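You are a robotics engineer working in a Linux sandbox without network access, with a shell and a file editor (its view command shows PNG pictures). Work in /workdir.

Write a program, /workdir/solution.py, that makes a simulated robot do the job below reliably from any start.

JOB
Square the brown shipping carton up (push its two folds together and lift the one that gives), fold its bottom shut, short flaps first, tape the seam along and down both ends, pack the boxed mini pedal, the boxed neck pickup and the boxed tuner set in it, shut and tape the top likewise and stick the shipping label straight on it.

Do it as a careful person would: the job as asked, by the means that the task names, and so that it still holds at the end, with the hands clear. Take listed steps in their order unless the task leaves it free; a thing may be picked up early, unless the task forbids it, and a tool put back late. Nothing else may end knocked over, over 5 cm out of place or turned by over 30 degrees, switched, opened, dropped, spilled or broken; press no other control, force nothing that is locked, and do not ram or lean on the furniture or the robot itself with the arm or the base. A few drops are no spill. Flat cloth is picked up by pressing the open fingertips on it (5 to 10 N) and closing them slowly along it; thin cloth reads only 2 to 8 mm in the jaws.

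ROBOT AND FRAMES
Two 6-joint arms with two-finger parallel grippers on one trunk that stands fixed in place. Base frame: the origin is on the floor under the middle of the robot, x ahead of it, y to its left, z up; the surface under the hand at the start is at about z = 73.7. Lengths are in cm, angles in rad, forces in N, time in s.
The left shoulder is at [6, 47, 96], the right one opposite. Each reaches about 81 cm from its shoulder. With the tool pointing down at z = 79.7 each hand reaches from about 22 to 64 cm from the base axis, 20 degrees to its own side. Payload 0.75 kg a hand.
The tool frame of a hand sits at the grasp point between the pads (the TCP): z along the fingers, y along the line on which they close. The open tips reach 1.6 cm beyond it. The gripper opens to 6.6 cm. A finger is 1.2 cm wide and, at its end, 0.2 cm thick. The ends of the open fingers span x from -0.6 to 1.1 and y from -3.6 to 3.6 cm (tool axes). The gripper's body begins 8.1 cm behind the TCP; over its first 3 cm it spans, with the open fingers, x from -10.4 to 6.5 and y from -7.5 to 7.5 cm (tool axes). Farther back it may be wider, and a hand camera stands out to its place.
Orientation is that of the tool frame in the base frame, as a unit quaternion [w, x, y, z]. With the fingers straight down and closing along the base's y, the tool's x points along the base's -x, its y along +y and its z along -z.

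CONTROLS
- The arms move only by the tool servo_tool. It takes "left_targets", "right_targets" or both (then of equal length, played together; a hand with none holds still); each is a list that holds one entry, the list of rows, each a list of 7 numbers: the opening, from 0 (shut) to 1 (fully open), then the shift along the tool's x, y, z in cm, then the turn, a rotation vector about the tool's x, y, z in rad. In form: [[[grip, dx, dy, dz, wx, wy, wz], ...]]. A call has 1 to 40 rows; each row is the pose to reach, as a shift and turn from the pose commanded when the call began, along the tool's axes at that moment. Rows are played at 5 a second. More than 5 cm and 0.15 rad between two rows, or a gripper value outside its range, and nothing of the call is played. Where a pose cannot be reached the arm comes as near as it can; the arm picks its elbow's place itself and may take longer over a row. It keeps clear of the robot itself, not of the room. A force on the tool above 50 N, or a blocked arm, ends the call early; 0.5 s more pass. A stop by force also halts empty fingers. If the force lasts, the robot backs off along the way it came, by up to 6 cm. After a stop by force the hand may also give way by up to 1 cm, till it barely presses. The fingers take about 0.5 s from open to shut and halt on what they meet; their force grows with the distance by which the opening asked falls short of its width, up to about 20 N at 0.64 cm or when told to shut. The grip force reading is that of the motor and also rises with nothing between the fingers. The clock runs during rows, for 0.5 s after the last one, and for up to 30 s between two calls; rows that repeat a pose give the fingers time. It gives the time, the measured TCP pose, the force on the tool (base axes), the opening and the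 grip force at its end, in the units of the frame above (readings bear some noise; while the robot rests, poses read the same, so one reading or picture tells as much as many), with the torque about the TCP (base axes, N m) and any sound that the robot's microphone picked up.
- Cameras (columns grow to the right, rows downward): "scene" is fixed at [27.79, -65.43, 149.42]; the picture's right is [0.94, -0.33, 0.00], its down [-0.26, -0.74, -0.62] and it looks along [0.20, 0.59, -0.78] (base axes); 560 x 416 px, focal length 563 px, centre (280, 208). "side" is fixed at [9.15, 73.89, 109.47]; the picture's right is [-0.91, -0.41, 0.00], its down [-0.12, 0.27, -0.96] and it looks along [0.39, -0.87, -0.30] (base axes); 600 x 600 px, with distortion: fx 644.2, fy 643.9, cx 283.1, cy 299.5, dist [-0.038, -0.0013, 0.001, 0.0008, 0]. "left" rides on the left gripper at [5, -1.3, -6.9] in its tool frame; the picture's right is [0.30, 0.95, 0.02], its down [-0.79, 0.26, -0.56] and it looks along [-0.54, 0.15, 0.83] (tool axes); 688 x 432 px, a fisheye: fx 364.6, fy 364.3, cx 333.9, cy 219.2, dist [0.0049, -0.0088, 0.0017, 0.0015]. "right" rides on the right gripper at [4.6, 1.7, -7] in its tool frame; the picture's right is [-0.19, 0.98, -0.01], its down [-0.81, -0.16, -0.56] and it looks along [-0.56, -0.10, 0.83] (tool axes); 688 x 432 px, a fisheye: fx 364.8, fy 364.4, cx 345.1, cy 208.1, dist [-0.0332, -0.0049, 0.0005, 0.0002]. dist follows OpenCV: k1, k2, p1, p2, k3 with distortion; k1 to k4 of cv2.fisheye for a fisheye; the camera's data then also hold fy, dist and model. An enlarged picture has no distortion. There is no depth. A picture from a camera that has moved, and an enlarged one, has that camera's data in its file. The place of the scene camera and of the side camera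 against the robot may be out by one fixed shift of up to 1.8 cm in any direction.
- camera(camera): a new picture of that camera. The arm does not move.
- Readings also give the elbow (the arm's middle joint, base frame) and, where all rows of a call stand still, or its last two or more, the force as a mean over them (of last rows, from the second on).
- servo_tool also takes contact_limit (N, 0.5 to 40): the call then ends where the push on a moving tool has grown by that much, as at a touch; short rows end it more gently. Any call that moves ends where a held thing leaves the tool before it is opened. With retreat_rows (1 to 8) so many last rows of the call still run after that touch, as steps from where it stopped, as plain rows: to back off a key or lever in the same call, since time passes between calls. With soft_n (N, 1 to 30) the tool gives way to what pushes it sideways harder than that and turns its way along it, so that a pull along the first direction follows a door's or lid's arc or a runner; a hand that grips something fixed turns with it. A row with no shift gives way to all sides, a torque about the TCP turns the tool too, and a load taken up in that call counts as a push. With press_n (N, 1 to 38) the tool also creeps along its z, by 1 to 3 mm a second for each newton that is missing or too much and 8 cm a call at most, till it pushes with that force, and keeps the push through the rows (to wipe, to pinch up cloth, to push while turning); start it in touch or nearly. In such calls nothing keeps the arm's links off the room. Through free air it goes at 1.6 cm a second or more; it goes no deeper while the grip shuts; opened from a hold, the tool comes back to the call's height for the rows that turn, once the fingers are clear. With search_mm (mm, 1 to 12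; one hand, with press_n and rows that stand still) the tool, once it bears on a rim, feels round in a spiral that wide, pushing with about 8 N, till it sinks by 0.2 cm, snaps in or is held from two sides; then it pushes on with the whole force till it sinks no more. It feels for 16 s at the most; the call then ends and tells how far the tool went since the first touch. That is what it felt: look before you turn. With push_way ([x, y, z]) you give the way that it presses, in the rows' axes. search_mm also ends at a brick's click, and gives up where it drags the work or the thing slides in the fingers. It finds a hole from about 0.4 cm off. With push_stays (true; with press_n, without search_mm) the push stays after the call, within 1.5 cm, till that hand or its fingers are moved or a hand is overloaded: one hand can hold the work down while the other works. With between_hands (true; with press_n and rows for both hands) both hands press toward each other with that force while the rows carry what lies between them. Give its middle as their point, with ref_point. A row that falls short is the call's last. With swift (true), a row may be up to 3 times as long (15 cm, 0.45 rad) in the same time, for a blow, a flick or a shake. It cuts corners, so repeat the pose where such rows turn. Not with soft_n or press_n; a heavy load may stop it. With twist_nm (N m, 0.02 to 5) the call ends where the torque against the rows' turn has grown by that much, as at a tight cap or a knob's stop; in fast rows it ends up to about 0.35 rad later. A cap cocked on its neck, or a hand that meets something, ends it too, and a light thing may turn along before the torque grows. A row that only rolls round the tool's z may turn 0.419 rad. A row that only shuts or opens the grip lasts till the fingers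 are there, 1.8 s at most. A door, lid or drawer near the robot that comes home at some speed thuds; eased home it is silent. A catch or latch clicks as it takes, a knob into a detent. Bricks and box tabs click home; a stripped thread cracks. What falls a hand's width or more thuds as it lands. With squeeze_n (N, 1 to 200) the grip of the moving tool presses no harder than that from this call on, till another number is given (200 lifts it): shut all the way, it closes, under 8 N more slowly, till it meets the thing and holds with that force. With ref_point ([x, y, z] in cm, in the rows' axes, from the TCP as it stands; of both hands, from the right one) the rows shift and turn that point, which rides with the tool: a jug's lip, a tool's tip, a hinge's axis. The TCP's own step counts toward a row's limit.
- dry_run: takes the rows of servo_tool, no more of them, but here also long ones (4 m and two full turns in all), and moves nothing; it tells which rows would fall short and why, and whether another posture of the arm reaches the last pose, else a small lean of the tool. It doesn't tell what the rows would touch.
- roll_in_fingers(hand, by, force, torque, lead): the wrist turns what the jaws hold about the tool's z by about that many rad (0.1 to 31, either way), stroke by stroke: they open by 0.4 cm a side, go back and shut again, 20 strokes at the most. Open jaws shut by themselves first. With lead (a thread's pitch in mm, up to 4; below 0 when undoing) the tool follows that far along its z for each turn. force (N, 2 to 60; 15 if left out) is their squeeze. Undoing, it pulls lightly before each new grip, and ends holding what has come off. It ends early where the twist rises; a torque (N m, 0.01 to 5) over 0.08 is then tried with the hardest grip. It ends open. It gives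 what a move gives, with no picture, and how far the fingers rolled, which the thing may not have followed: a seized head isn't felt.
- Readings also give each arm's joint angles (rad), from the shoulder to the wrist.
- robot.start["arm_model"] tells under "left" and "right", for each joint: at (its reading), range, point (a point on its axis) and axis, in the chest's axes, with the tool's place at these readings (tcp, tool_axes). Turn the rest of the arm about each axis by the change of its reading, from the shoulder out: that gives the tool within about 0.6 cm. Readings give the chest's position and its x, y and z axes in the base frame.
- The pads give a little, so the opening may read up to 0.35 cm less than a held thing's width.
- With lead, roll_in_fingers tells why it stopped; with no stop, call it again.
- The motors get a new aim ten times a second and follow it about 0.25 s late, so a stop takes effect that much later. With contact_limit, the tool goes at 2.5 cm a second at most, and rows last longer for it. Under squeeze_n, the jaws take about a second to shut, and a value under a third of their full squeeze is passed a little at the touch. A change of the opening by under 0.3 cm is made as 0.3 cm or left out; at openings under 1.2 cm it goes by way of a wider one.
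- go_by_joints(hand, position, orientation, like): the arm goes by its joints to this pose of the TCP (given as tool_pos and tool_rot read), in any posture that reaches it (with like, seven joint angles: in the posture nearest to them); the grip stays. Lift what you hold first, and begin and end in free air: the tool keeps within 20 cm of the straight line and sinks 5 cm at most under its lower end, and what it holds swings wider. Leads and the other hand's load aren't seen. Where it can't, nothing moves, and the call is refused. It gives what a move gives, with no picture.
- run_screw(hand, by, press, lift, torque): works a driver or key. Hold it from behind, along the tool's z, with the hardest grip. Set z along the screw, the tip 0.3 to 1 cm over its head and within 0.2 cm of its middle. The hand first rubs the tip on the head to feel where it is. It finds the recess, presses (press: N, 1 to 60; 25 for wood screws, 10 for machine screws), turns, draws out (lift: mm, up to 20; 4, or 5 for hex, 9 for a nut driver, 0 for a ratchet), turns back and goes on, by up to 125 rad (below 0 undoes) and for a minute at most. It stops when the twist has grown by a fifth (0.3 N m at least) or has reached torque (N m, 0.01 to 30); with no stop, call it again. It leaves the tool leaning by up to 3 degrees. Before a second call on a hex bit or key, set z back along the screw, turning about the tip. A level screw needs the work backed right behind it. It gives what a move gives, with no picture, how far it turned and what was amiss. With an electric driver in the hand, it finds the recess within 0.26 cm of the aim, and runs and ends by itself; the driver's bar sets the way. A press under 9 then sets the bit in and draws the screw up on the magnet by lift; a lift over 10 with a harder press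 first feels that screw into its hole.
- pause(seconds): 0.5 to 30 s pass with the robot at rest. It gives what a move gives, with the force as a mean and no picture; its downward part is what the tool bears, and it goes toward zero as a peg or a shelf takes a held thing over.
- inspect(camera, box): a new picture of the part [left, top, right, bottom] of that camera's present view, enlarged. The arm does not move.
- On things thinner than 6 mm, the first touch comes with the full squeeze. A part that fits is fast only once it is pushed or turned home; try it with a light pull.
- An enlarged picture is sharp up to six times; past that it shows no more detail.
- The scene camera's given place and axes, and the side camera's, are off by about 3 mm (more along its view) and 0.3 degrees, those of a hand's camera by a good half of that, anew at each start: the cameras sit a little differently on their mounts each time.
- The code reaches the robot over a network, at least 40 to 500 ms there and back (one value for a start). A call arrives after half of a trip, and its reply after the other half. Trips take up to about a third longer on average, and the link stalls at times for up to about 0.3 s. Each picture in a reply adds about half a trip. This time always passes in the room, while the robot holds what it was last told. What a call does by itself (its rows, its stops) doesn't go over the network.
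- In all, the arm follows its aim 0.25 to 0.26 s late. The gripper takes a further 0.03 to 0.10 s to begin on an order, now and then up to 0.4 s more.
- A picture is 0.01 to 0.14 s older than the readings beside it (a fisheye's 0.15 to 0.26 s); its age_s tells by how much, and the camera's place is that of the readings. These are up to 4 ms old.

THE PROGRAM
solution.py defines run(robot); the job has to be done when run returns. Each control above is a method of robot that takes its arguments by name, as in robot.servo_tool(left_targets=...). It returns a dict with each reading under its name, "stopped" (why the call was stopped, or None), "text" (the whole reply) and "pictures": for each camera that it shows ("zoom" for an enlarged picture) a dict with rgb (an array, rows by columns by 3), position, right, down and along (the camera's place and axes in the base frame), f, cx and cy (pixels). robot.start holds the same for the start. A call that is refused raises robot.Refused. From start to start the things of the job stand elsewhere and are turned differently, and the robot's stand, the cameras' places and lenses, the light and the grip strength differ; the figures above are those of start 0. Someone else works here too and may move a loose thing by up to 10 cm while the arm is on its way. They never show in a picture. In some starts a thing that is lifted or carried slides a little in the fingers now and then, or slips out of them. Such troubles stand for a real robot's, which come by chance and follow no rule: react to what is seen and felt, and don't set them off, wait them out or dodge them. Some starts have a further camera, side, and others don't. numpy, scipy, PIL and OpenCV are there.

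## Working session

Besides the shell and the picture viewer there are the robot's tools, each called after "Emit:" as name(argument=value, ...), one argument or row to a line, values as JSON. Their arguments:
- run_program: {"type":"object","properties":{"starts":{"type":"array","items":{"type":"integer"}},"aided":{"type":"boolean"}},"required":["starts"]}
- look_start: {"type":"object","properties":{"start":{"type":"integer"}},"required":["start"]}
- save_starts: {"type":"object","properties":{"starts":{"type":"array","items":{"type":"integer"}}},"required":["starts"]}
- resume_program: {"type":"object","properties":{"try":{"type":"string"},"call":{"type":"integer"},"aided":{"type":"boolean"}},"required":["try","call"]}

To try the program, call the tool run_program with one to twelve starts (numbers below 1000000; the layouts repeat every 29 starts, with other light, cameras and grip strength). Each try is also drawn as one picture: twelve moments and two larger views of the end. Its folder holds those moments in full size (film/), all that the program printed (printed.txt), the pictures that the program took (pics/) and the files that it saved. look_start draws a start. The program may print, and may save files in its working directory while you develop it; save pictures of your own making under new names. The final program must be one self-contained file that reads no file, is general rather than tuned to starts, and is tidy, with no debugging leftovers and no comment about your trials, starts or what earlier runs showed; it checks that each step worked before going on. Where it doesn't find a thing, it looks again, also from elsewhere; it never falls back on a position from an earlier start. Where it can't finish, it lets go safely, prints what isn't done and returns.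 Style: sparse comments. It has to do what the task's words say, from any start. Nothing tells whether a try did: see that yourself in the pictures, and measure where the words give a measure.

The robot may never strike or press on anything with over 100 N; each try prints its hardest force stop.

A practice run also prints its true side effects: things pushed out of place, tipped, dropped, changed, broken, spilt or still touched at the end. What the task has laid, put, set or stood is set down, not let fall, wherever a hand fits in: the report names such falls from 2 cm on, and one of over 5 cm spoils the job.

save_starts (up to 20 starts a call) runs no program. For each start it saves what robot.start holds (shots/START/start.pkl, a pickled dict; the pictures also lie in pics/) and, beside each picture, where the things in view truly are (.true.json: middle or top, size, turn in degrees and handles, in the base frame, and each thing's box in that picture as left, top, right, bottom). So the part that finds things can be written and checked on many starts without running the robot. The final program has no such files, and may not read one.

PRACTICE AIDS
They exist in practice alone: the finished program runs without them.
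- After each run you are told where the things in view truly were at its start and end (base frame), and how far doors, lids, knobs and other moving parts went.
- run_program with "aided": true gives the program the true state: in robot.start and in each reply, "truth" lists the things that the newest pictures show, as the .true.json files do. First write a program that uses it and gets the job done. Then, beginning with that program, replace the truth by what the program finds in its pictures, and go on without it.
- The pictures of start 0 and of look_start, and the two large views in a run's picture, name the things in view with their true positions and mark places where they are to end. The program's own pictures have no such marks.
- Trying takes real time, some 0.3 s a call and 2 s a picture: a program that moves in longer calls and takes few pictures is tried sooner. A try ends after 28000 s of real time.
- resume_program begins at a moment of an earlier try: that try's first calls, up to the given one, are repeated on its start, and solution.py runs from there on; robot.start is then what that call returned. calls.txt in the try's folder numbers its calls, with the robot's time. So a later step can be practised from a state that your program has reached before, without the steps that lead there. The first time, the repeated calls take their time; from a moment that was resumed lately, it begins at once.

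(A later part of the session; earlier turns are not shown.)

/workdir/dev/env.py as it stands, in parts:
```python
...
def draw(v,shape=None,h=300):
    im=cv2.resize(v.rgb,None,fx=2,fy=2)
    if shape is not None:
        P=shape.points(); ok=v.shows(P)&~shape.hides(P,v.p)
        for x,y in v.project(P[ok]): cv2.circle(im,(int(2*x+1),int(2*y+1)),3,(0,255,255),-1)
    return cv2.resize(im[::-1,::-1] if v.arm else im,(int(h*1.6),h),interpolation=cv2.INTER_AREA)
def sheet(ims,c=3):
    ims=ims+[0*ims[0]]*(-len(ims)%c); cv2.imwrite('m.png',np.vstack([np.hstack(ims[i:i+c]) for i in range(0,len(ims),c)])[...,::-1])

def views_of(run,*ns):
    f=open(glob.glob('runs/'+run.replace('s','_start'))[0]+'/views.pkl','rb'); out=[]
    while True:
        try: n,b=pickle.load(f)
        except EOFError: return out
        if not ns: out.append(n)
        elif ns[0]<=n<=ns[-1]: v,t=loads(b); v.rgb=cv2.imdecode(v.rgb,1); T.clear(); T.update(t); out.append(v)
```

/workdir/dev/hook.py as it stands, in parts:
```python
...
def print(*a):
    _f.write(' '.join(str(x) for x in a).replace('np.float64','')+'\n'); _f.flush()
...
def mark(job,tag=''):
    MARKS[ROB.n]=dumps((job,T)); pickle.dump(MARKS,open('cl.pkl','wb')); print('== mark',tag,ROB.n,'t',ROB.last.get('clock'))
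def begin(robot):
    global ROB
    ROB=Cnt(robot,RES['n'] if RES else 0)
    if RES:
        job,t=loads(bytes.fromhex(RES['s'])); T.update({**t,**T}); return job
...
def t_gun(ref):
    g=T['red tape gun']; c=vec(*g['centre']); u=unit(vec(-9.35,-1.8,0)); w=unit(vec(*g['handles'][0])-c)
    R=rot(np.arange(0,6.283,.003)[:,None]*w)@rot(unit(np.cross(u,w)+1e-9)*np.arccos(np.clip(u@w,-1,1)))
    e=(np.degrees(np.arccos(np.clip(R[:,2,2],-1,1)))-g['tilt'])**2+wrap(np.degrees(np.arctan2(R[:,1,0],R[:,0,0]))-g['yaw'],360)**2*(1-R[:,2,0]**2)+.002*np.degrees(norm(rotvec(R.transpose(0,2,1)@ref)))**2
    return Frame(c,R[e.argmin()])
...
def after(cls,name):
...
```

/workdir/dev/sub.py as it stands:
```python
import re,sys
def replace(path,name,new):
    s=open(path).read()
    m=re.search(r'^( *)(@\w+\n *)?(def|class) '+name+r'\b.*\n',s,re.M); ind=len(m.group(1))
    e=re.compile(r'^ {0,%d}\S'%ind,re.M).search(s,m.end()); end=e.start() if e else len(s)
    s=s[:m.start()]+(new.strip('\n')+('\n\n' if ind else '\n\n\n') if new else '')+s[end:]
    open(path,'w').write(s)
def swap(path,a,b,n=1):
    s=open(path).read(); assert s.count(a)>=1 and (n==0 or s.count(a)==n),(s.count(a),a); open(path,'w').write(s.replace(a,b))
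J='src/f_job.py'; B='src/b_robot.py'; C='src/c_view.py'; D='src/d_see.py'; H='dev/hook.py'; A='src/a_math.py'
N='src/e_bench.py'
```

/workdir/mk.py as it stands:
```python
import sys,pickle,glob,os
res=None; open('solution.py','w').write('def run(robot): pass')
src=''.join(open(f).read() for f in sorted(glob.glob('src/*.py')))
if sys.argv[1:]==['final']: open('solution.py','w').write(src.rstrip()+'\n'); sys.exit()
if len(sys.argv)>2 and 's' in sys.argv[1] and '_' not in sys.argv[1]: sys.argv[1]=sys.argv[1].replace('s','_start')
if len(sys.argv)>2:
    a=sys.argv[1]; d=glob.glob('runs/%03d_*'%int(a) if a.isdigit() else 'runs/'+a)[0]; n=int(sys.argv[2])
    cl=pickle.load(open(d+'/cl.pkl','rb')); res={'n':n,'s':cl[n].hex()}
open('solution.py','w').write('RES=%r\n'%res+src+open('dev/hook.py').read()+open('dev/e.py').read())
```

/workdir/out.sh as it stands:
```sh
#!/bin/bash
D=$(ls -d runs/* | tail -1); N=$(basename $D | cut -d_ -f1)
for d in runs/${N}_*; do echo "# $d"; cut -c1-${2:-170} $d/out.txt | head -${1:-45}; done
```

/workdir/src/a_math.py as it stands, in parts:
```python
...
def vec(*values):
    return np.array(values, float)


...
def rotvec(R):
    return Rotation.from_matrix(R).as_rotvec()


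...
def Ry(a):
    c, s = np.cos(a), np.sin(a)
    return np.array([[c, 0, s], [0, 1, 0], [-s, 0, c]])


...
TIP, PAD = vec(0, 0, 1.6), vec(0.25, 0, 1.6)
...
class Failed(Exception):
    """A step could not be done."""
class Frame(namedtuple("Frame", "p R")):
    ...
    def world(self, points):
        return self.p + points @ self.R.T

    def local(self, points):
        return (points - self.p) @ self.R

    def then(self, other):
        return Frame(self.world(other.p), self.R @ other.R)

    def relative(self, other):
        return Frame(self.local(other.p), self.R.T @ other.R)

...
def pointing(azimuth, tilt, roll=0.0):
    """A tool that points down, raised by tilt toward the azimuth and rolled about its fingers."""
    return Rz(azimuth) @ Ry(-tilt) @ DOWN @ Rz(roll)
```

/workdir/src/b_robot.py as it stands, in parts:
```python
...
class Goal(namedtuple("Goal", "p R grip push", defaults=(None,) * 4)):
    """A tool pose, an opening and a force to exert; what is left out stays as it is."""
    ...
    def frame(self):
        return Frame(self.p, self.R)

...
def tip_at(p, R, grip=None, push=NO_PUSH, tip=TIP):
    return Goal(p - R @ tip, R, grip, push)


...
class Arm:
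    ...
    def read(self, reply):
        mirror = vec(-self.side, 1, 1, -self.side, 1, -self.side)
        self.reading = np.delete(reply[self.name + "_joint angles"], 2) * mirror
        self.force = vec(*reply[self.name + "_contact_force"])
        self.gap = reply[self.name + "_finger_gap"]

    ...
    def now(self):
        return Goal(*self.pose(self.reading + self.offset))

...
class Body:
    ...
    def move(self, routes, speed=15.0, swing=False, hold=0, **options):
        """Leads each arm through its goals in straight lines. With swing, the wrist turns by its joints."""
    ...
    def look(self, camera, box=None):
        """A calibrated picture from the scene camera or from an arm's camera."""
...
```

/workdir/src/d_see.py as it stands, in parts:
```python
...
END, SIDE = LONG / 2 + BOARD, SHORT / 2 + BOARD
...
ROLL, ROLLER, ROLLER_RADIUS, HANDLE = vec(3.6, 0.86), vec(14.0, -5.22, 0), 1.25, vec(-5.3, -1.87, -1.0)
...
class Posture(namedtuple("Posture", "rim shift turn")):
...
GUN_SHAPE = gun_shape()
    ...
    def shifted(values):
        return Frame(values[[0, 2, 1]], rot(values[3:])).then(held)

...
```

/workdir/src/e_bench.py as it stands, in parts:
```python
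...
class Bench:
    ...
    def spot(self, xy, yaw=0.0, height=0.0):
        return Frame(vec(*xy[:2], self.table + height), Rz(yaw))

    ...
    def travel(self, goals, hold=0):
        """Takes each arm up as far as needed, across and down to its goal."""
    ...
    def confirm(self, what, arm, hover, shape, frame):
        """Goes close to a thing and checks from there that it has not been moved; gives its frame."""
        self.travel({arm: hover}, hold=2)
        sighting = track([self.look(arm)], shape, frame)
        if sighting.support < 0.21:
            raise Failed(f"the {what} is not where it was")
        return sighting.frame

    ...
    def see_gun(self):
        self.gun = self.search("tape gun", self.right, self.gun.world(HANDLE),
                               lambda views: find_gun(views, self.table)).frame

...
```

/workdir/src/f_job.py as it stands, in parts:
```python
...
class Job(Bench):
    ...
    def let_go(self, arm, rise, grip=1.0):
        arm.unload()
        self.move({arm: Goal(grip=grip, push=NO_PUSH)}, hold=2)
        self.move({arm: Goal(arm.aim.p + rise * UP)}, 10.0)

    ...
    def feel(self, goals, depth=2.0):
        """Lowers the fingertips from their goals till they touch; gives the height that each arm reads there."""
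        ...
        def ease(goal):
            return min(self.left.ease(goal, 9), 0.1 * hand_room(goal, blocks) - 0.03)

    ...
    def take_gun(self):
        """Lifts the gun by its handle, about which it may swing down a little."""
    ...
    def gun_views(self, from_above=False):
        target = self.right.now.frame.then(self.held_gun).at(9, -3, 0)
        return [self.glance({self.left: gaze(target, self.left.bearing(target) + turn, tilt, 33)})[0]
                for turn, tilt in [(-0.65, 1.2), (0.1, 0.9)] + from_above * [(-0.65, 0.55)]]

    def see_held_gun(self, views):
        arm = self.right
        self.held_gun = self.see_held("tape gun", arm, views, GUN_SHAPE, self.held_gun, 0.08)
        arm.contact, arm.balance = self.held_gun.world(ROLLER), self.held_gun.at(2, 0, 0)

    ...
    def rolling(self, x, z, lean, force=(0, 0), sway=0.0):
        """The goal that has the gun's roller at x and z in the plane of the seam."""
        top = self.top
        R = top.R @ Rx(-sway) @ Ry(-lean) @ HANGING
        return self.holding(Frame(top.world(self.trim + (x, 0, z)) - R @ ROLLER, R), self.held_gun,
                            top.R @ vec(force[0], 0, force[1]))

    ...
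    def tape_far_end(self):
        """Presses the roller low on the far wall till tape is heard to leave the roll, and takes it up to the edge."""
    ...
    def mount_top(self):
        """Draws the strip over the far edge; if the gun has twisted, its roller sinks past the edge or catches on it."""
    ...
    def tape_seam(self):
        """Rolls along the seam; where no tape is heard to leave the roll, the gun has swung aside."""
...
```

View /workdir/m.png

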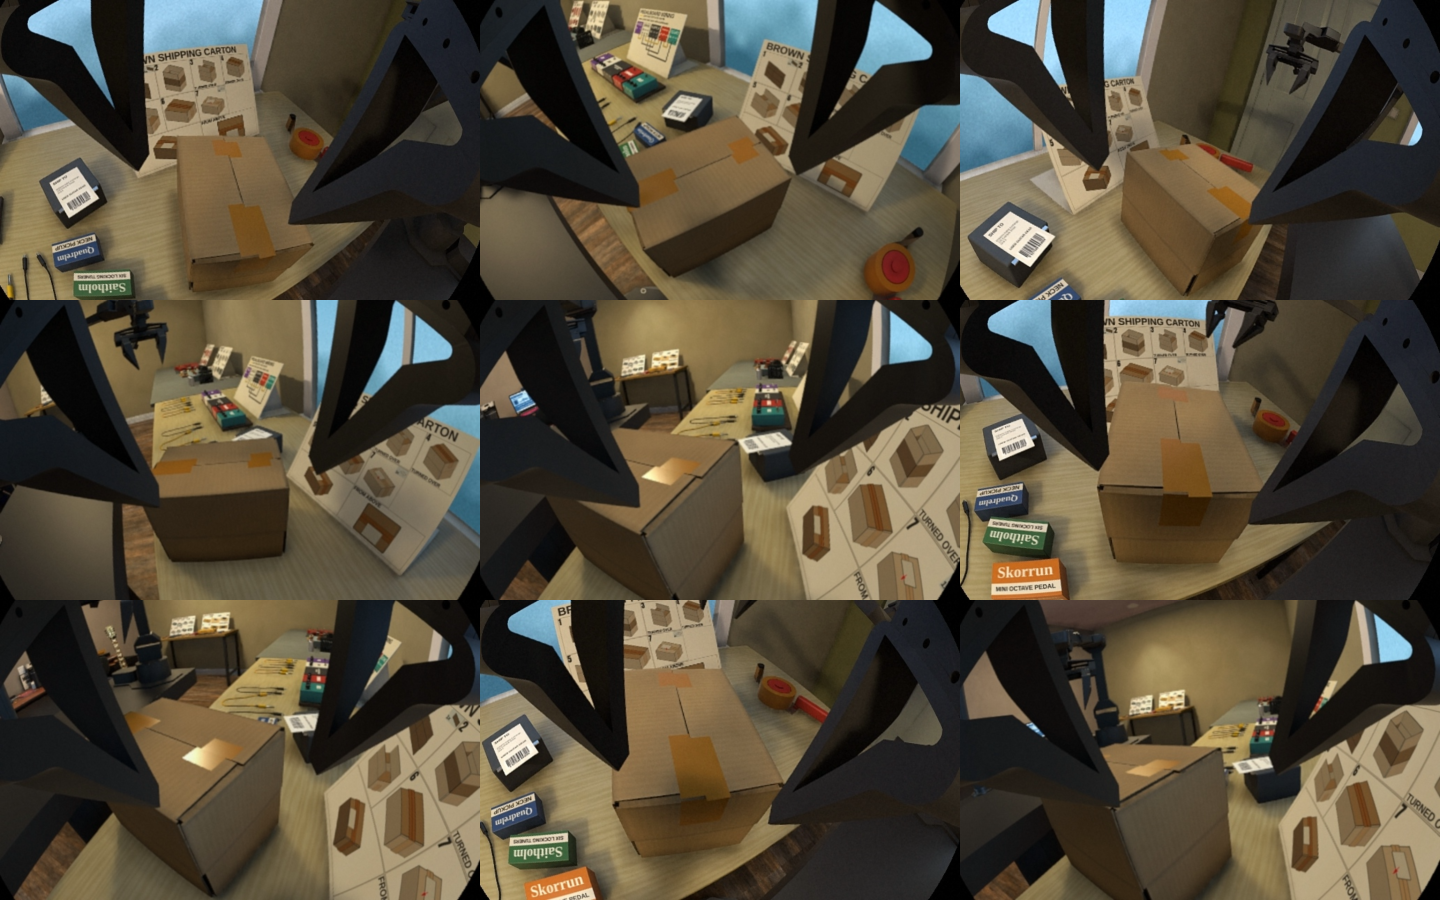

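```bash
cd /workdir && grep -h -B1 "roller err" runs/140_*/out.txt runs/122_*/out.txt | grep -v '^--' | paste - - | awk '{print $(NF-2), $NF}' | tr '\n' ';' | cut -c1-1700; cat > dev/e.py <<'E'
tape_report=tape_detail
def run(robot):
    j=begin(robot)
    try:
        j.take_gun(); print(ROB.last['right_finger_force'],j.right.gap); j.tape_far_end(); j.mount_top(); j.tape_seam()
    except Exception: print(traceback.format_exc()[-120:])
E
python3 mk.py 140s31 160
```

```text
0.41 -2.5;0.42 -2.6;0.42 -2.6;0.31 -2.6;0.32 -2.6;0.30 -2.6;0.66 -1.5;0.59 -1.8;0.58 -2.1;0.66 -1.6;0.60 -1.8;0.63 -2.2;0.69 -1.3;0.66 -1.5;0.59 -1.7;0.59 -2.1;0.57 -2.9;0.58 -3.0;0.56 -3.1;0.42 -3.1;0.55 -2.9;0.56 -3.1;0.54 -3.1;0.63 -2.6;0.50 -3.0;0.49 -3.0;0.51 -3.2;0.23 -2.7;0.25 -2.8;0.25 -2.9;0.47 -2.9;0.50 -3.1;0.50 -3.1;0.49 -2.9;0.50 -3.0;0.49 -3.0;0.56 -3.0;0.57 -3.1;0.54 -3.2;0.52 -3.2;0.53 -3.3;0.36 -3.5;0.61 -2.6;0.54 -2.6;0.61 -2.6;0.59 -2.7;0.60 -2.6;0.60 -2.8;0.58 -2.7;0.54 -3.0;0.55 -3.2;0.51 -3.5;0.57 -2.8;0.60 -2.9;0.44 -3.2;0.48 -3.2;0.49 -3.4;0.50 -3.5;0.57 -3.0;0.57 -3.1;0.53 -3.3;0.55 -3.0;0.57 -3.0;0.51 -3.3;0.58 -2.5;0.60 -2.7;0.52 -3.0;0.55 -3.2;0.58 -3.3;0.54 -3.3;0.56 -3.1;0.56 -3.1;0.55 -3.5;0.62 -2.5;0.63 -2.7;0.66 -3.6;0.64 -2.3;0.64 -2.6;0.64 -2.9;0.46 -2.9;0.45 -3.0;0.49 -3.6;0.57 -2.6;0.66 -2.8;0.59 -3.2;0.59 -2.6;0.62 -2.6;0.59 -3.2;0.57 -2.5;0.58 -2.5;0.52 -3.2;0.54 -2.9;0.54 -3.0;0.55 -3.3;0.41 -2.9;0.46 -3.0;0.48 -3.1;0.49 -3.2;0.49 -3.0;0.49 -3.2;0.48 -3.2;0.31 -3.4;0.47 -3.1;0.52 -3.2;0.61 -4.2;0.56 -3.1;0.58 -3.2;0.57 -3.2;0.55 -3.0;0.57 -3.2;0.55 -3.0;0.46 -2.8;0.48 -2.8;0.51 -3.6;0.34 -3.3;0.45 -2.3;0.54 -2.5;0.56 -2.8;0.60 -2.3;0.61 -2.5;0.58 -2.6;0.61 -2.5;0.64 -2.7;0.60 -2.7;0.61 -2.5;0.61 -2.6;0.55 -3.0;0.58 -3.1;0.57 -3.1;0.55 -3.4;0.56 -3.2;0.58 -3.3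;0.48 -3.5;
```

Emit:
resume_program(
  try="140_start31",
  call=160,
  aided=true,
)

```text
start 31: the program ran to its end; ended at 453 s after 65 calls; force stops 0; side effects: ship box back bottom is still touched; ship gun is still touched; picture: runs/141_start31/film.png
truly, at the start (base frame, cm): brown shipping carton middle [42.6, -10.9, 73.9], turned -100.0 degrees; boxed mini pedal middle [33.5, 19.7, 75.9], turned -99.0 degrees; brown shipping carton inside top [38.2, -10.1, 82.6], turned -100.0 degrees; boxed neck pickup middle [50.5, 23.7, 75.6], turned 85.0 degrees; boxed tuner set middle [41.8, 20.6, 75.7], turned 70.0 degrees; shipping label middle [61.8, 20.1, 81.3], turned -74.0 degrees; brown shipping carton left bottom flap middle [34.3, -5.8, 74.6], turned to 0.0 degrees (shut 90.0, open 0.0); brown shipping carton front bottom flap middle [33.3, -9.2, 73.9], turned to 0.0 degrees (shut 90.0, open 0.0); brown shipping carton left wall middle [43.2, -7.4, 74.6], turned to 2.0 degrees (shut 90.0, open 0.0); power lead middle [42.7, 35.1, 74.0]; brown shipping carton back bottom flap middle [30.3, -25.9, 74.9], turned to 0.0 degrees (shut 90.0, open 0.0); power plug middle [52.3, 32.9, 74.3], turned -69.0 degrees; patch plug middle [48.5, 42.2, 74.4], turned -95.0 degrees; brown shipping carton back wall middle [39.5, -27.6, 74.9], turned to 178.0 degrees (shut 90.0, open 0.0); power plug middle [52.9, 37.3, 74.3], turned -98.0 degrees; brown shipping carton left top flap middle [52.0, -9.1, 74.6], turned to 0.0 degrees (shut 90.0, open 0.0)
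truly, at the end (base frame, cm): brown shipping carton middle [37.8, -14.2, 87.4], turned -23.0 degrees; boxed mini pedal middle [33.5, 19.7, 75.9], turned -99.0 degrees; brown shipping carton inside top [41.2, -6.2, 91.9], turned -23.0 degrees; boxed neck pickup middle [50.5, 23.7, 75.6], turned 85.0 degrees; boxed tuner set middle [41.8, 20.6, 75.7], turned 70.0 degrees; shipping label middle [61.8, 20.1, 81.3], turned -74.0 degrees; brown shipping carton back bottom flap middle [43.5, -2.4, 92.5], turned to 90.2 degrees (shut 90.0, open 0.0); brown shipping carton back wall middle [45.1, 1.5, 87.4], turned to 92.2 degrees (shut 90.0, open 0.0); brown shipping carton right bottom flap middle [48.8, -9.2, 92.1], turned to 90.0 degrees (shut 90.0, open 0.0); red tape gun middle [26.8, -2.6, 108.3], turned -7.0 degrees; brown shipping carton front bottom flap middle [39.5, -10.2, 92.5], turned to 90.3 degrees (shut 90.0, open 0.0); brown shipping carton left bottom flap middle [34.2, -3.4, 92.1], turned to 90.0 degrees (shut 90.0, open 0.0); brown shipping carton right wall middle [52.7, -11.0, 87.4], turned to 87.8 degrees (shut 90.0, open 0.0); brown shipping carton left wall middle [30.2, -1.6, 87.4], turned to 87.8 degrees (shut 90.0, open 0.0); brown shipping carton back top flap middle [45.1, 1.5, 78.0], turned to 0.1 degrees (shut 90.0, open 0.0); brown shipping carton right top flap middle [52.7, -11.0, 78.4], turned to -0.0 degrees (shut 90.0, open 0.0)
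truly, parts that move: brown shipping carton left bottom flap turns from 90 (shut) to 0 (open) degrees: 0 at the start, 0 to 149.2 on the way, 90 at the end; brown shipping carton front bottom flap turns from 90 (shut) to 0 (open) degrees: 0 at the start, -0.6 to 90.3 on the way, 90.3 at the end; brown shipping carton left wall turns from 90 (shut) to 0 (open) degrees: 2 at the start, 2 to 135 on the way, 87.8 at the end; brown shipping carton back bottom flap turns from 90 (shut) to 0 (open) degrees: 0 at the start, 0 to 90.3 on the way, 90.2 at the end; brown shipping carton back wall turns from 90 (shut) to 0 (open) degrees: 178 at the start, 45 to 178 on the way, 92.2 at the end; brown shipping carton left top flap turns from 90 (shut) to 0 (open) degrees: 0 at the start, 0 to 0 on the way, 0 at the end; brown shipping carton right bottom flap turns from 90 (shut) to 0 (open) degrees: -0 at the start, -0 to 150 on the way, 90 at the end; brown shipping carton right wall turns from 90 (shut) to 0 (open) degrees: 2 at the start, 2 to 135 on the way, 87.8 at the end
```

```bash
cd /workdir && ./out.sh 50 130; awk '/mark folding the bottom/,0' runs/140_start40/out.txt | cut -c1-230 | head -9;  awk '/mark folding the bottom/,0' runs/140_start34/out.txt | cut -c1-230 | head -9
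```

```text
# runs/141_start31
 see gun 162 [0.46, 0.44] [-0.2  0.  -0.2] 0.0
 confirm [0.32] [ 0.1  0.  -0. ] -0.1
 held [0.46] [ 0.7 -0.2  1.9] [-0.01  0.13 -0.01]
   roller err [-0.35 -0.14 -0.29] piv 0.68 pad -1.3
19.6 2.19
 track [0.66] [0.8 0.2]
178 14.6 -5.2 -0.10 | 14.7 0.1 -4.9 | 13.9 0.3 -4.7 lean -0.11 ax 4 10 piv 3 0 -1 c 0.8 0.1 
180 13.3 -5.2 -0.10 | 14.2 -0.4 -5.9 | 13.3 -0.3 -5.7 lean -0.10 ax 4 9 piv 2 0 -1 c 0.8 0.1 
182 11.2 -3.7 -0.10 -4 0 | 10.5 0.3 -4.0 | 13.2 -1.0 -5.0 lean 0.07 ax -4 6 piv -5 -3 10 c 0.8 0.1 
184 11.2 -3.7 -0.10 -6 0 | 9.9 0.2 -3.9 | 13.4 -1.3 -5.0 lean 0.10 ax -4 5 piv -5 -4 12 c 0.8 0.1 
186 11.2 -3.7 -0.10 -8 0 | 9.2 0.3 -3.8 | 13.3 -1.7 -5.0 lean 0.12 ax -7 4 piv -8 -5 13 c 0.8 0.1 
188 11.2 -2.5 -0.10 -8 1 | 8.6 0.3 -2.3 | 13.3 -2.3 -3.7 lean 0.12 ax -9 2 piv -10 -7 15 c 0.8 0.1 
190 11.2 -0.8 -0.10 -8 1 | 8.5 0.2 -0.7 | 13.2 -2.3 -2.1 lean 0.12 ax -7 2 piv -8 -7 15 c 0.8 0.1 
192 13.1 -0.8 -0.10 | 13.7 -1.1 -0.3 | 13.1 -1.8 -1.0 lean -0.09 ax 5 6 piv 4 -3 0 c 0.8 0.1 
194 9.6 2.5 -0.10 | 9.9 -0.0 2.2 | 8.9 -0.9 1.4 lean -0.11 ax 3 6 piv 2 -3 -1 c 0.8 0.1 
196 9.6 1.2 -0.10 0 -8 | 9.6 0.3 1.7 | 7.3 -1.1 1.4 lean -0.19 ax 2 7 piv 1 -4 -5 c 0.8 0.1 r
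198 7.1 1.2 0.00 -1 -8 | 6.6 0.0 1.4 | 3.6 -1.3 1.3 lean -0.14 ax 3 5 piv 3 -4 -6 c 0.8 0.1 
200 3.2 1.2 0.00 -1 -8 | 2.9 -0.0 1.4 | -0.1 -1.5 1.3 lean -0.13 ax 3 5 piv 3 -5 -6 c 0.8 0.1 
205 -1.0 1.2 0.00 -1 -8 | -1.4 0.0 1.5 | -4.5 -1.7 1.3 lean -0.13 ax 3 4 piv 2 -5 -6 c 0.8 0.1 S
207 -7.0 1.2 0.00 -1 -8 | -7.5 -0.1 1.5 | -10.6 -1.7 1.4 lean -0.14 ax 4 4 piv 3 -6 -7 c 0.8 0.1 
209 -7.0 1.9 0.15 0 0 | -7.1 0.2 3.0 | -8.2 -1.1 1.7 lean 0.12 ax -2 19 piv -1 -4 -2 c 0.8 0.1 r
212 -7.0 1.9 0.60 | -7.0 -0.2 2.0 | -7.6 -0.6 1.3 lean 0.58 ax -5 7 piv -1 -1 -1 c 0.8 0.1 
 held [0.41] [-0.8  0.   0.2] [ 0.   -0.02 -0.  ]
   roller err [-0.25  0.27  0.17] piv 0.66 pad -1.6
 track [0.42] [0.2 0.1]
221 -6.0 1.9 0.60 | -6.2 -0.1 1.7 | -6.8 0.2 1.5 lean 0.56 ax -6 8 piv 0 0 -2 c 0.2 -0.0 
223 -6.0 1.2 0.60 0 -6 | -6.1 0.3 1.2 | -6.3 0.5 1.2 lean 0.59 ax -5 8 piv 0 0 0 c 0.2 -0.0 r
225 -11.5 1.2 0.60 0 -6 | -11.3 -0.3 1.0 | -11.3 -0.0 1.2 lean 0.61 ax -6 7 piv -1 0 0 c 0.2 -0.1 r
== mark folding the bottom shut 172 t 376.6
 see gun 174 [0.39, 0.18] [ 0.  -0.2 -0.2] 0.2
 confirm [0.52] [ 0.  0. -0.] 0.2
 held [0.4] [ 0.1 -0.2  0.3] [ 0.02  0.06 -0.01]
   roller err [0.19 0.38 0.3 ] piv 0.61 pad -2.6
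 see unmoved True 0.31 0.32
 track [0.61] [-0.2  0.3]
Setback: the tape gun's roller did not get onto the top
   at 206 [] l lag=[ 0.2  0.4 -0.1] F=[ 3. -9. 18.] r lag=[-0.1  0.2 -0.3] F=[-12.  -4.  -7.] [6.53, 2.23]
== mark folding the bottom shut 185 t 386.4
 see gun 187 [0.33, 0.21] [ 0.1  0.2 -0. ] 0.5
 confirm [0.53] [-0.   0.1  0. ] -1.3
 held [0.44] [-0.3  0.1  1.2] [ 0.27  0.06 -0.13]
   roller err [ 0.1   0.44 -0.31] piv 0.63 pad -2.6
 see unmoved True 0.37 0.38
 track [0.7] [0. 0.]
  ! 218 ['right hand out of reach, approached as far as the arm can: row 39 (row 39: joint 6 at its end (1 is at the shoulder); short by 0.2 cm and 0.105 rad)']
Setback: the tape gun was held up
```

```bash
cd /workdir && cat > dev/e.py <<'E'
def state(j,tag=''):
    a=j.right; j.look(a); g=t_gun(a.now.R@j.held_gun.R); r=a.now.frame.relative(g)
    print(tag,'piv %.2f'%np.arctan2(r.R[2,0],-r.R[2,2]),'pad',r.local(PAD).round(1),'twist',rotvec(r.R@j.held_gun.R.T).round(2),'dip %.2f'%np.arcsin(-g.R[2,0]),'nose z %.1f'%(g.world(ROLLER)[2]-j.table),'tool',a.now.p.round(),a.now.R[:,2].round(2),a.gap,a.q.round(1))
_r=Job.gun_route; FIRST=[1]
def gun_route(j):
    R=_r(j)
    if not FIRST: return R
    FIRST.pop(); print(j.gun.p,j.gun.yaw); mark(j,'gripped'); state(j,'grip')
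    for g in R: j.move({j.right:g},10.0); state(j)
    return R[-1:]
Job.gun_route=gun_route
def run(robot):
    j=begin(robot)
    try: j.take_gun(); state(j,'end')
    except Exception: print(traceback.format_exc()[-120:])
E
cp dev/e.py dev/e_gunlift.py; python3 mk.py 140s31 160
```

```text
(no output)
```

Emit:
resume_program(
  try="140_start31",
  call=160,
  aided=true,
)

```text
start 31: the program ran to its end; ended at 389 s after 36 calls; force stops 0; side effects: ship gun is still touched; picture: runs/142_start31/film.png
truly, at the start (base frame, cm): brown shipping carton middle [42.6, -10.9, 73.9], turned -100.0 degrees; boxed mini pedal middle [33.5, 19.7, 75.9], turned -99.0 degrees; brown shipping carton inside top [38.2, -10.1, 82.6], turned -100.0 degrees; boxed neck pickup middle [50.5, 23.7, 75.6], turned 85.0 degrees; boxed tuner set middle [41.8, 20.6, 75.7], turned 70.0 degrees; shipping label middle [61.8, 20.1, 81.3], turned -74.0 degrees; brown shipping carton left bottom flap middle [34.3, -5.8, 74.6], turned to 0.0 degrees (shut 90.0, open 0.0); brown shipping carton front bottom flap middle [33.3, -9.2, 73.9], turned to 0.0 degrees (shut 90.0, open 0.0); brown shipping carton left wall middle [43.2, -7.4, 74.6], turned to 2.0 degrees (shut 90.0, open 0.0); power lead middle [42.7, 35.1, 74.0]; brown shipping carton back bottom flap middle [30.3, -25.9, 74.9], turned to 0.0 degrees (shut 90.0, open 0.0); power plug middle [52.3, 32.9, 74.3], turned -69.0 degrees; patch plug middle [48.5, 42.2, 74.4], turned -95.0 degrees; brown shipping carton back wall middle [39.5, -27.6, 74.9], turned to 178.0 degrees (shut 90.0, open 0.0); power plug middle [52.9, 37.3, 74.3], turned -98.0 degrees; brown shipping carton left top flap middle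 [52.0, -9.1, 74.6], turned to 0.0 degrees (shut 90.0, open 0.0)
truly, at the end (base frame, cm): brown shipping carton middle [37.9, -14.0, 87.4], turned -23.0 degrees; boxed mini pedal middle [33.5, 19.7, 75.9], turned -99.0 degrees; brown shipping carton inside top [41.3, -6.0, 91.9], turned -23.0 degrees; boxed neck pickup middle [50.5, 23.7, 75.6], turned 85.0 degrees; boxed tuner set middle [41.8, 20.6, 75.7], turned 70.0 degrees; shipping label middle [61.8, 20.1, 81.3], turned -74.0 degrees; red tape gun middle [51.2, -10.5, 115.9], turned 67.0 degrees; brown shipping carton front bottom flap middle [39.2, -10.9, 95.2], turned to 51.2 degrees (shut 90.0, open 0.0); brown shipping carton back bottom flap middle [43.9, -1.4, 95.1], turned to 51.8 degrees (shut 90.0, open 0.0); brown shipping carton right bottom flap middle [48.9, -9.0, 92.1], turned to 89.7 degrees (shut 90.0, open 0.0); brown shipping carton left bottom flap middle [34.2, -3.2, 92.1], turned to 89.7 degrees (shut 90.0, open 0.0); brown shipping carton right wall middle [52.8, -10.8, 87.4], turned to 87.7 degrees (shut 90.0, open 0.0); brown shipping carton back wall middle [45.2, 1.7, 87.4], turned to 92.3 degrees (shut 90.0, open 0.0); brown shipping carton left wall middle [30.3, -1.4, 87.4], turned to 87.7 degrees (shut 90.0, open 0.0); brown shipping carton right top flap middle [52.8, -10.9, 78.4], turned to -0.0 degrees (shut 90.0, open 0.0)
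truly, parts that move: brown shipping carton left bottom flap turns from 90 (shut) to 0 (open) degrees: 0 at the start, 0 to 89.7 on the way, 89.7 at the end; brown shipping carton front bottom flap turns from 90 (shut) to 0 (open) degrees: 0 at the start, 0 to 51.2 on the way, 51.2 at the end; brown shipping carton left wall turns from 90 (shut) to 0 (open) degrees: 2 at the start, 2 to 87.7 on the way, 87.7 at the end; brown shipping carton back bottom flap turns from 90 (shut) to 0 (open) degrees: 0 at the start, 0 to 51.8 on the way, 51.8 at the end; brown shipping carton back wall turns from 90 (shut) to 0 (open) degrees: 178 at the start, 92.3 to 178 on the way, 92.3 at the end; brown shipping carton left top flap turns from 90 (shut) to 0 (open) degrees: 0 at the start, 0 to 0 on the way, 0 at the end; brown shipping carton right bottom flap turns from 90 (shut) to 0 (open) degrees: 89.7 at the start, 89.7 to 89.7 on the way, 89.7 at the end; brown shipping carton right wall turns from 90 (shut) to 0 (open) degrees: 87.7 at the start, 87.7 to 87.7 on the way, 87.7 at the end
```

```bash
cd /workdir && ./out.sh 50 200
```

```text
# runs/142_start31
 see gun 162 [0.45, 0.45] [-0.3  0.  -0. ] -0.0
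 confirm [0.31] [ 0.1  0.  -0.1] -0.1
[ 47.17 -48.74  77.07] 0.1727114290031718
== mark gripped 166 t 352.4
grip piv 0.22 pad [-5.5 -1.8 -2.4] twist [-0.   -0.33 -0.  ] dip 0.00 nose z 2.7 tool [ 42. -52.  76.] [ 0.22  0.04 -0.98] 2.19 [-0.2  0.4  2.2  0.2  0.3 -0.5]
 piv 0.48 pad [-5.3 -2.  -2.3] twist [-0.04 -0.07  0.03] dip 0.26 nose z 2.4 tool [ 42. -52.  81.] [ 0.22  0.04 -0.98] 2.19 [-0.2  0.2  2.2  0.2  0.5 -0.5]
 piv 0.50 pad [-5.3 -2.  -2.2] twist [-0.02 -0.05  0.01] dip 0.49 nose z 2.4 tool [ 42. -52.  85.] [ 0.01 -0.   -1.  ] 2.19 [-0.1  0.2  2.   0.   0.9 -0.3]
 piv 0.48 pad [-5.1 -2.1 -2.1] twist [-0.02 -0.07  0.03] dip 0.72 nose z 2.1 tool [ 42. -52.  89.] [-0.23 -0.04 -0.97] 2.19 [-0.1  0.3  1.8 -0.1  1.3 -0.2]
 piv 0.45 pad [-5.1 -2.  -2.1] twist [-0.02 -0.1   0.02] dip 0.94 nose z 1.8 tool [ 42. -52.  91.] [-0.46 -0.08 -0.88] 2.19 [-0.1  0.4  1.6 -0.1  1.6 -0.2]
 piv 0.70 pad [-4.9 -2.  -2.1] twist [ 0.03  0.15 -0.  ] dip 1.20 nose z 4.9 tool [ 42. -52.  97.] [-0.47 -0.08 -0.88] 2.19 [-0.1  0.4  1.4 -0.1  1.8 -0.2]
 piv 0.69 pad [-5.  -2.1 -1.9] twist [ 0.03  0.14 -0.  ] dip 1.22 nose z 6.1 tool [ 43. -48.  99.] [-0.5   0.09 -0.86] 2.19 [-0.1  0.4  1.3  0.1  1.9  0.1]
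 piv 0.68 pad [-5.  -2.  -1.9] twist [ 0.08  0.13 -0.04] dip 1.20 nose z 7.3 tool [ 45. -46.  99.] [-0.44  0.24 -0.87] 2.19 [-0.1  0.4  1.3  0.2  1.9  0.5]
 piv 0.69 pad [-5.  -2.3 -1.5] twist [-0.01  0.14  0.02] dip 1.34 nose z 8.0 tool [ 46. -43. 101.] [-0.39  0.46 -0.8 ] 2.19 [-0.1  0.4  1.3  0.5  1.9  0.8]
 piv 0.69 pad [-4.9 -2.2 -1.3] twist [-0.    0.14  0.02] dip 1.53 nose z 8.5 tool [ 47. -40. 102.] [-0.27  0.69 -0.67] 2.19 [-0.1  0.4  1.3  0.7  1.8  1.1]
 piv 0.68 pad [-5.2 -2.1 -1.3] twist [ 0.02  0.13 -0.01] dip 1.53 nose z 9.5 tool [ 49. -37. 103.] [-0.02  0.8  -0.6 ] 2.19 [-0.1  0.3  1.5  0.9  1.5  1.3]
 piv 0.68 pad [-5.1 -1.9 -1.2] twist [ 0.04  0.13 -0.03] dip 1.45 nose z 11.0 tool [ 50. -34. 105.] [ 0.27  0.81 -0.53] 2.19 [-0.1  0.1  1.8  1.1  1.2  1.4]
 held [0.45] [ 0.7 -0.2  2. ] [-0.01  0.14 -0.  ]
   roller err [-0.33  0.03  0.31] piv 0.69 pad -1.2
ke_gun
    raise Failed("the tape gun has slid in the fingers")
<run_path>.Failed: the tape gun has slid in the fingers
```

```bash
cd /workdir && cat > /tmp/a.py <<'E'
exec(open('dev/env.py').read())
V=[v for v in views_of('142s31',166,210) if v.arm.name=='right']
print(len(V))
W=[v for v in views_of('133s48',205,212) if v.arm.name=='right']
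U=[v for v in views_of('141s31',178,190) if v.arm.name=='right']
sheet([draw(v,None,300) for v in [V[k] for k in (0,4,5,7,8,12)]+[U[4],W[0],W[3]]],3)
E
python3 /tmp/a.py
```

```text
12Traceback (most recent call last):
  File "/tmp/a.py", line 6, in <module>
    sheet([draw(v,None,300) for v in [V[k] for k in (0,4,5,7,8,12)]+[U[4],W[0],W[3]]],3)
                                      ~^^^
IndexError: list index out of range
```

View /workdir/m.png

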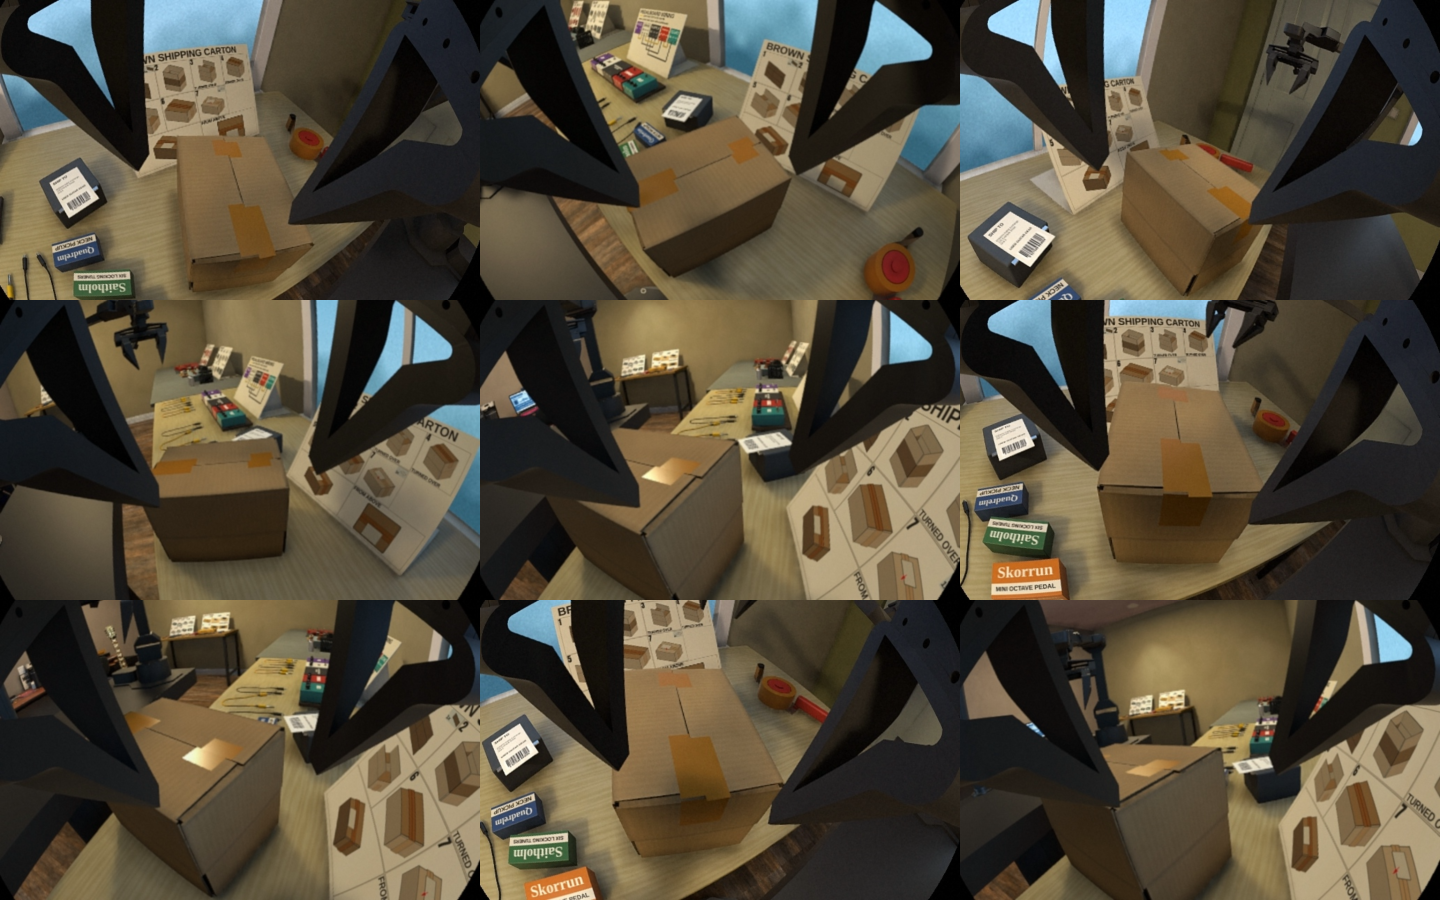

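```bash
cd /workdir && sed -i 's/8,12)/8,11)/' /tmp/a.py && python3 /tmp/a.py; head -4 runs/140_start31/out.txt | cut -c1-200
```

```text
12
stock True 0.75 0.52
  edge [25.  9. 74.] -0.11
  table 0.22 [-0.4 -0.2 -0.1] -0.3 [-0.3  0.   0.2] -0.5 [-0.3 -0.1  0.2] 0.3 [-0.3 -0.1  0.2] -0.1
== mark finding the things 27 t 33.7
```

View /workdir/m.png

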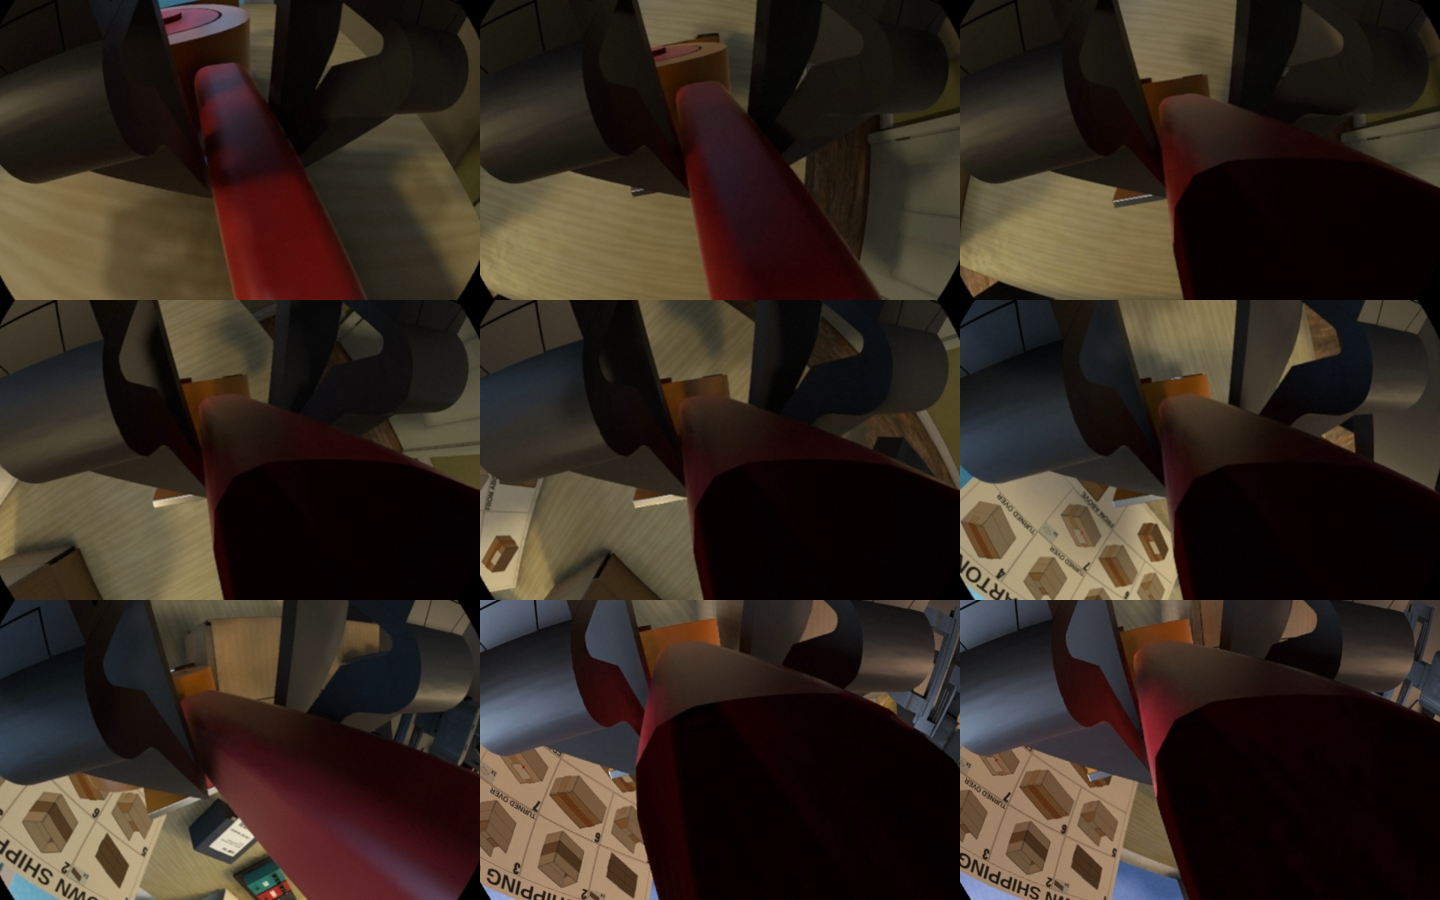

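```bash
cd /workdir && cat > /tmp/p.py <<'E'
exec(open('dev/sub.py').read())
replace(J,'take_gun','''    def grip_gun(self):
        """Takes the handle as deep as the bench lets the fingers go, so that the gun twists little between them."""
        def grasp(height):
            return tip_at(self.gun.world(HANDLE + (0.45, 0, height - 1.8)), self.gun.R @ pointing(0, 0.22), 0.7)

        arm = self.right
        self.see_gun()
        gun = self.confirm("tape gun", arm, grasp(7), GUN_SHAPE, self.gun)
        self.gun, trim = self.spot(gun.p, gun.yaw, 3.05), arm.lag * (1, 1, 0)
        self.move({arm: grasp(1.3).shifted(trim)}, 6.0)
        rise = self.feel({arm: grasp(0.7).shifted(trim)}, 2.8)[arm] - self.table - 0.25
        if rise > 1.3:
            raise Failed("a finger landed on the tape gun")
        self.gun = self.spot(gun.p, gun.yaw, 3.05 + rise)
        self.move({arm: [grasp(0.15).shifted(trim), Goal(grip=0.0)]}, 2.0, hold=4, squeeze_n=200)
        if abs(arm.gap - 1.8) > 0.7:
            self.let_go(arm, 8)
            raise Failed("the fingers missed the tape gun's handle")
        self.held_gun = Frame(np.zeros(3), Ry(0.33)).then(arm.now.frame.relative(self.gun))
        arm.weight, arm.balance, arm.origin = 4.0, vec(-8, 0, 1), grasp(0.2)
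        arm.load = self.held_gun.world(GUN_SHAPE.lines[:, 0])

    def take_gun(self):
        """Lifts the gun by its handle, about which it may swing down a little."""
        arm, self.trim = self.right, np.zeros(3)
        self.grip_gun()
        self.move({arm: self.gun_route()}, 10.0)
        if arm.gap < 1:
            raise Failed("the tape gun slipped out of the fingers")
        self.travel({arm: self.rolling(6, 9, 0)})
        self.see_held_gun(self.gun_views())
        if self.held_gun.local(PAD)[2] > -1.3 or arm.ease(self.rolling(END + 2, 1.5, 0)) < -0.1:
            raise Failed("the tape gun has slid in the fingers")
''')
E
python3 /tmp/p.py; cat >> dev/hook.py <<'E'
@after(Job,'grip_gun')
def _(j,r): print(' grip',ROB.n,'rise %.2f'%(j.gun.p[2]-j.table-3.05),'pad',j.gun.local(j.right.now.frame.world(PAD)).round(2),j.right.gap)
E
cat > dev/e.py <<'E'
tape_report=tape_detail
def run(robot):
    j=begin(robot)
    try:
        j.take_gun(); mark(j,'gun'); j.tape_far_end(); j.mount_top(); j.tape_seam()
    except Exception: print(traceback.format_exc()[-120:])
E
python3 mk.py 140s31 160
```

```text
(no output)
```

Emit:
resume_program(
  try="140_start31",
  call=160,
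  aided=true,
)

```text
start 31: the program ran to its end; ended at 462 s after 72 calls; force stops 0; side effects: ship box back bottom is still touched; ship gun is still touched; picture: runs/143_start31/film.png
truly, at the start (base frame, cm): brown shipping carton middle [42.6, -10.9, 73.9], turned -100.0 degrees; boxed mini pedal middle [33.5, 19.7, 75.9], turned -99.0 degrees; brown shipping carton inside top [38.2, -10.1, 82.6], turned -100.0 degrees; boxed neck pickup middle [50.5, 23.7, 75.6], turned 85.0 degrees; boxed tuner set middle [41.8, 20.6, 75.7], turned 70.0 degrees; shipping label middle [61.8, 20.1, 81.3], turned -74.0 degrees; brown shipping carton left bottom flap middle [34.3, -5.8, 74.6], turned to 0.0 degrees (shut 90.0, open 0.0); brown shipping carton front bottom flap middle [33.3, -9.2, 73.9], turned to 0.0 degrees (shut 90.0, open 0.0); brown shipping carton left wall middle [43.2, -7.4, 74.6], turned to 2.0 degrees (shut 90.0, open 0.0); power lead middle [42.7, 35.1, 74.0]; brown shipping carton back bottom flap middle [30.3, -25.9, 74.9], turned to 0.0 degrees (shut 90.0, open 0.0); power plug middle [52.3, 32.9, 74.3], turned -69.0 degrees; patch plug middle [48.5, 42.2, 74.4], turned -95.0 degrees; brown shipping carton back wall middle [39.5, -27.6, 74.9], turned to 178.0 degrees (shut 90.0, open 0.0); power plug middle [52.9, 37.3, 74.3], turned -98.0 degrees; brown shipping carton left top flap middle [52.0, -9.1, 74.6], turned to 0.0 degrees (shut 90.0, open 0.0)
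truly, at the end (base frame, cm): brown shipping carton middle [37.8, -14.3, 87.4], turned -23.0 degrees; boxed mini pedal middle [33.5, 19.7, 75.9], turned -99.0 degrees; brown shipping carton inside top [41.1, -6.3, 91.9], turned -23.0 degrees; boxed neck pickup middle [50.5, 23.7, 75.6], turned 85.0 degrees; boxed tuner set middle [41.8, 20.6, 75.7], turned 70.0 degrees; shipping label middle [61.8, 20.1, 81.3], turned -74.0 degrees; brown shipping carton back bottom flap middle [43.4, -2.5, 92.5], turned to 90.3 degrees (shut 90.0, open 0.0); brown shipping carton back wall middle [45.1, 1.4, 87.4], turned to 92.3 degrees (shut 90.0, open 0.0); red tape gun middle [27.0, -2.5, 108.1], turned -8.0 degrees; brown shipping carton right bottom flap middle [48.7, -9.3, 92.1], turned to 90.0 degrees (shut 90.0, open 0.0); brown shipping carton front bottom flap middle [39.4, -10.3, 92.5], turned to 90.3 degrees (shut 90.0, open 0.0); brown shipping carton left bottom flap middle [34.1, -3.5, 92.1], turned to 90.0 degrees (shut 90.0, open 0.0); brown shipping carton right wall middle [52.7, -11.1, 87.4], turned to 87.7 degrees (shut 90.0, open 0.0); brown shipping carton left wall middle [30.2, -1.7, 87.4], turned to 87.7 degrees (shut 90.0, open 0.0); brown shipping carton back top flap middle [45.1, 1.5, 78.0], turned to -0.7 degrees (shut 90.0, open 0.0); brown shipping carton right top flap middle [52.7, -11.2, 78.4], turned to -0.0 degrees (shut 90.0, open 0.0)
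truly, parts that move: brown shipping carton left bottom flap turns from 90 (shut) to 0 (open) degrees: 0 at the start, 0 to 90 on the way, 90 at the end; brown shipping carton front bottom flap turns from 90 (shut) to 0 (open) degrees: 0 at the start, 0 to 90.3 on the way, 90.3 at the end; brown shipping carton left wall turns from 90 (shut) to 0 (open) degrees: 2 at the start, 2 to 87.7 on the way, 87.7 at the end; brown shipping carton back bottom flap turns from 90 (shut) to 0 (open) degrees: 0 at the start, 0 to 90.3 on the way, 90.3 at the end; brown shipping carton back wall turns from 90 (shut) to 0 (open) degrees: 178 at the start, 92.3 to 178 on the way, 92.3 at the end; brown shipping carton left top flap turns from 90 (shut) to 0 (open) degrees: 0 at the start, 0 to 0 on the way, 0 at the end; brown shipping carton right bottom flap turns from 90 (shut) to 0 (open) degrees: 89.7 at the start, 89.7 to 90.2 on the way, 90 at the end; brown shipping carton right wall turns from 90 (shut) to 0 (open) degrees: 87.7 at the start, 87.7 to 87.7 on the way, 87.7 at the end
```

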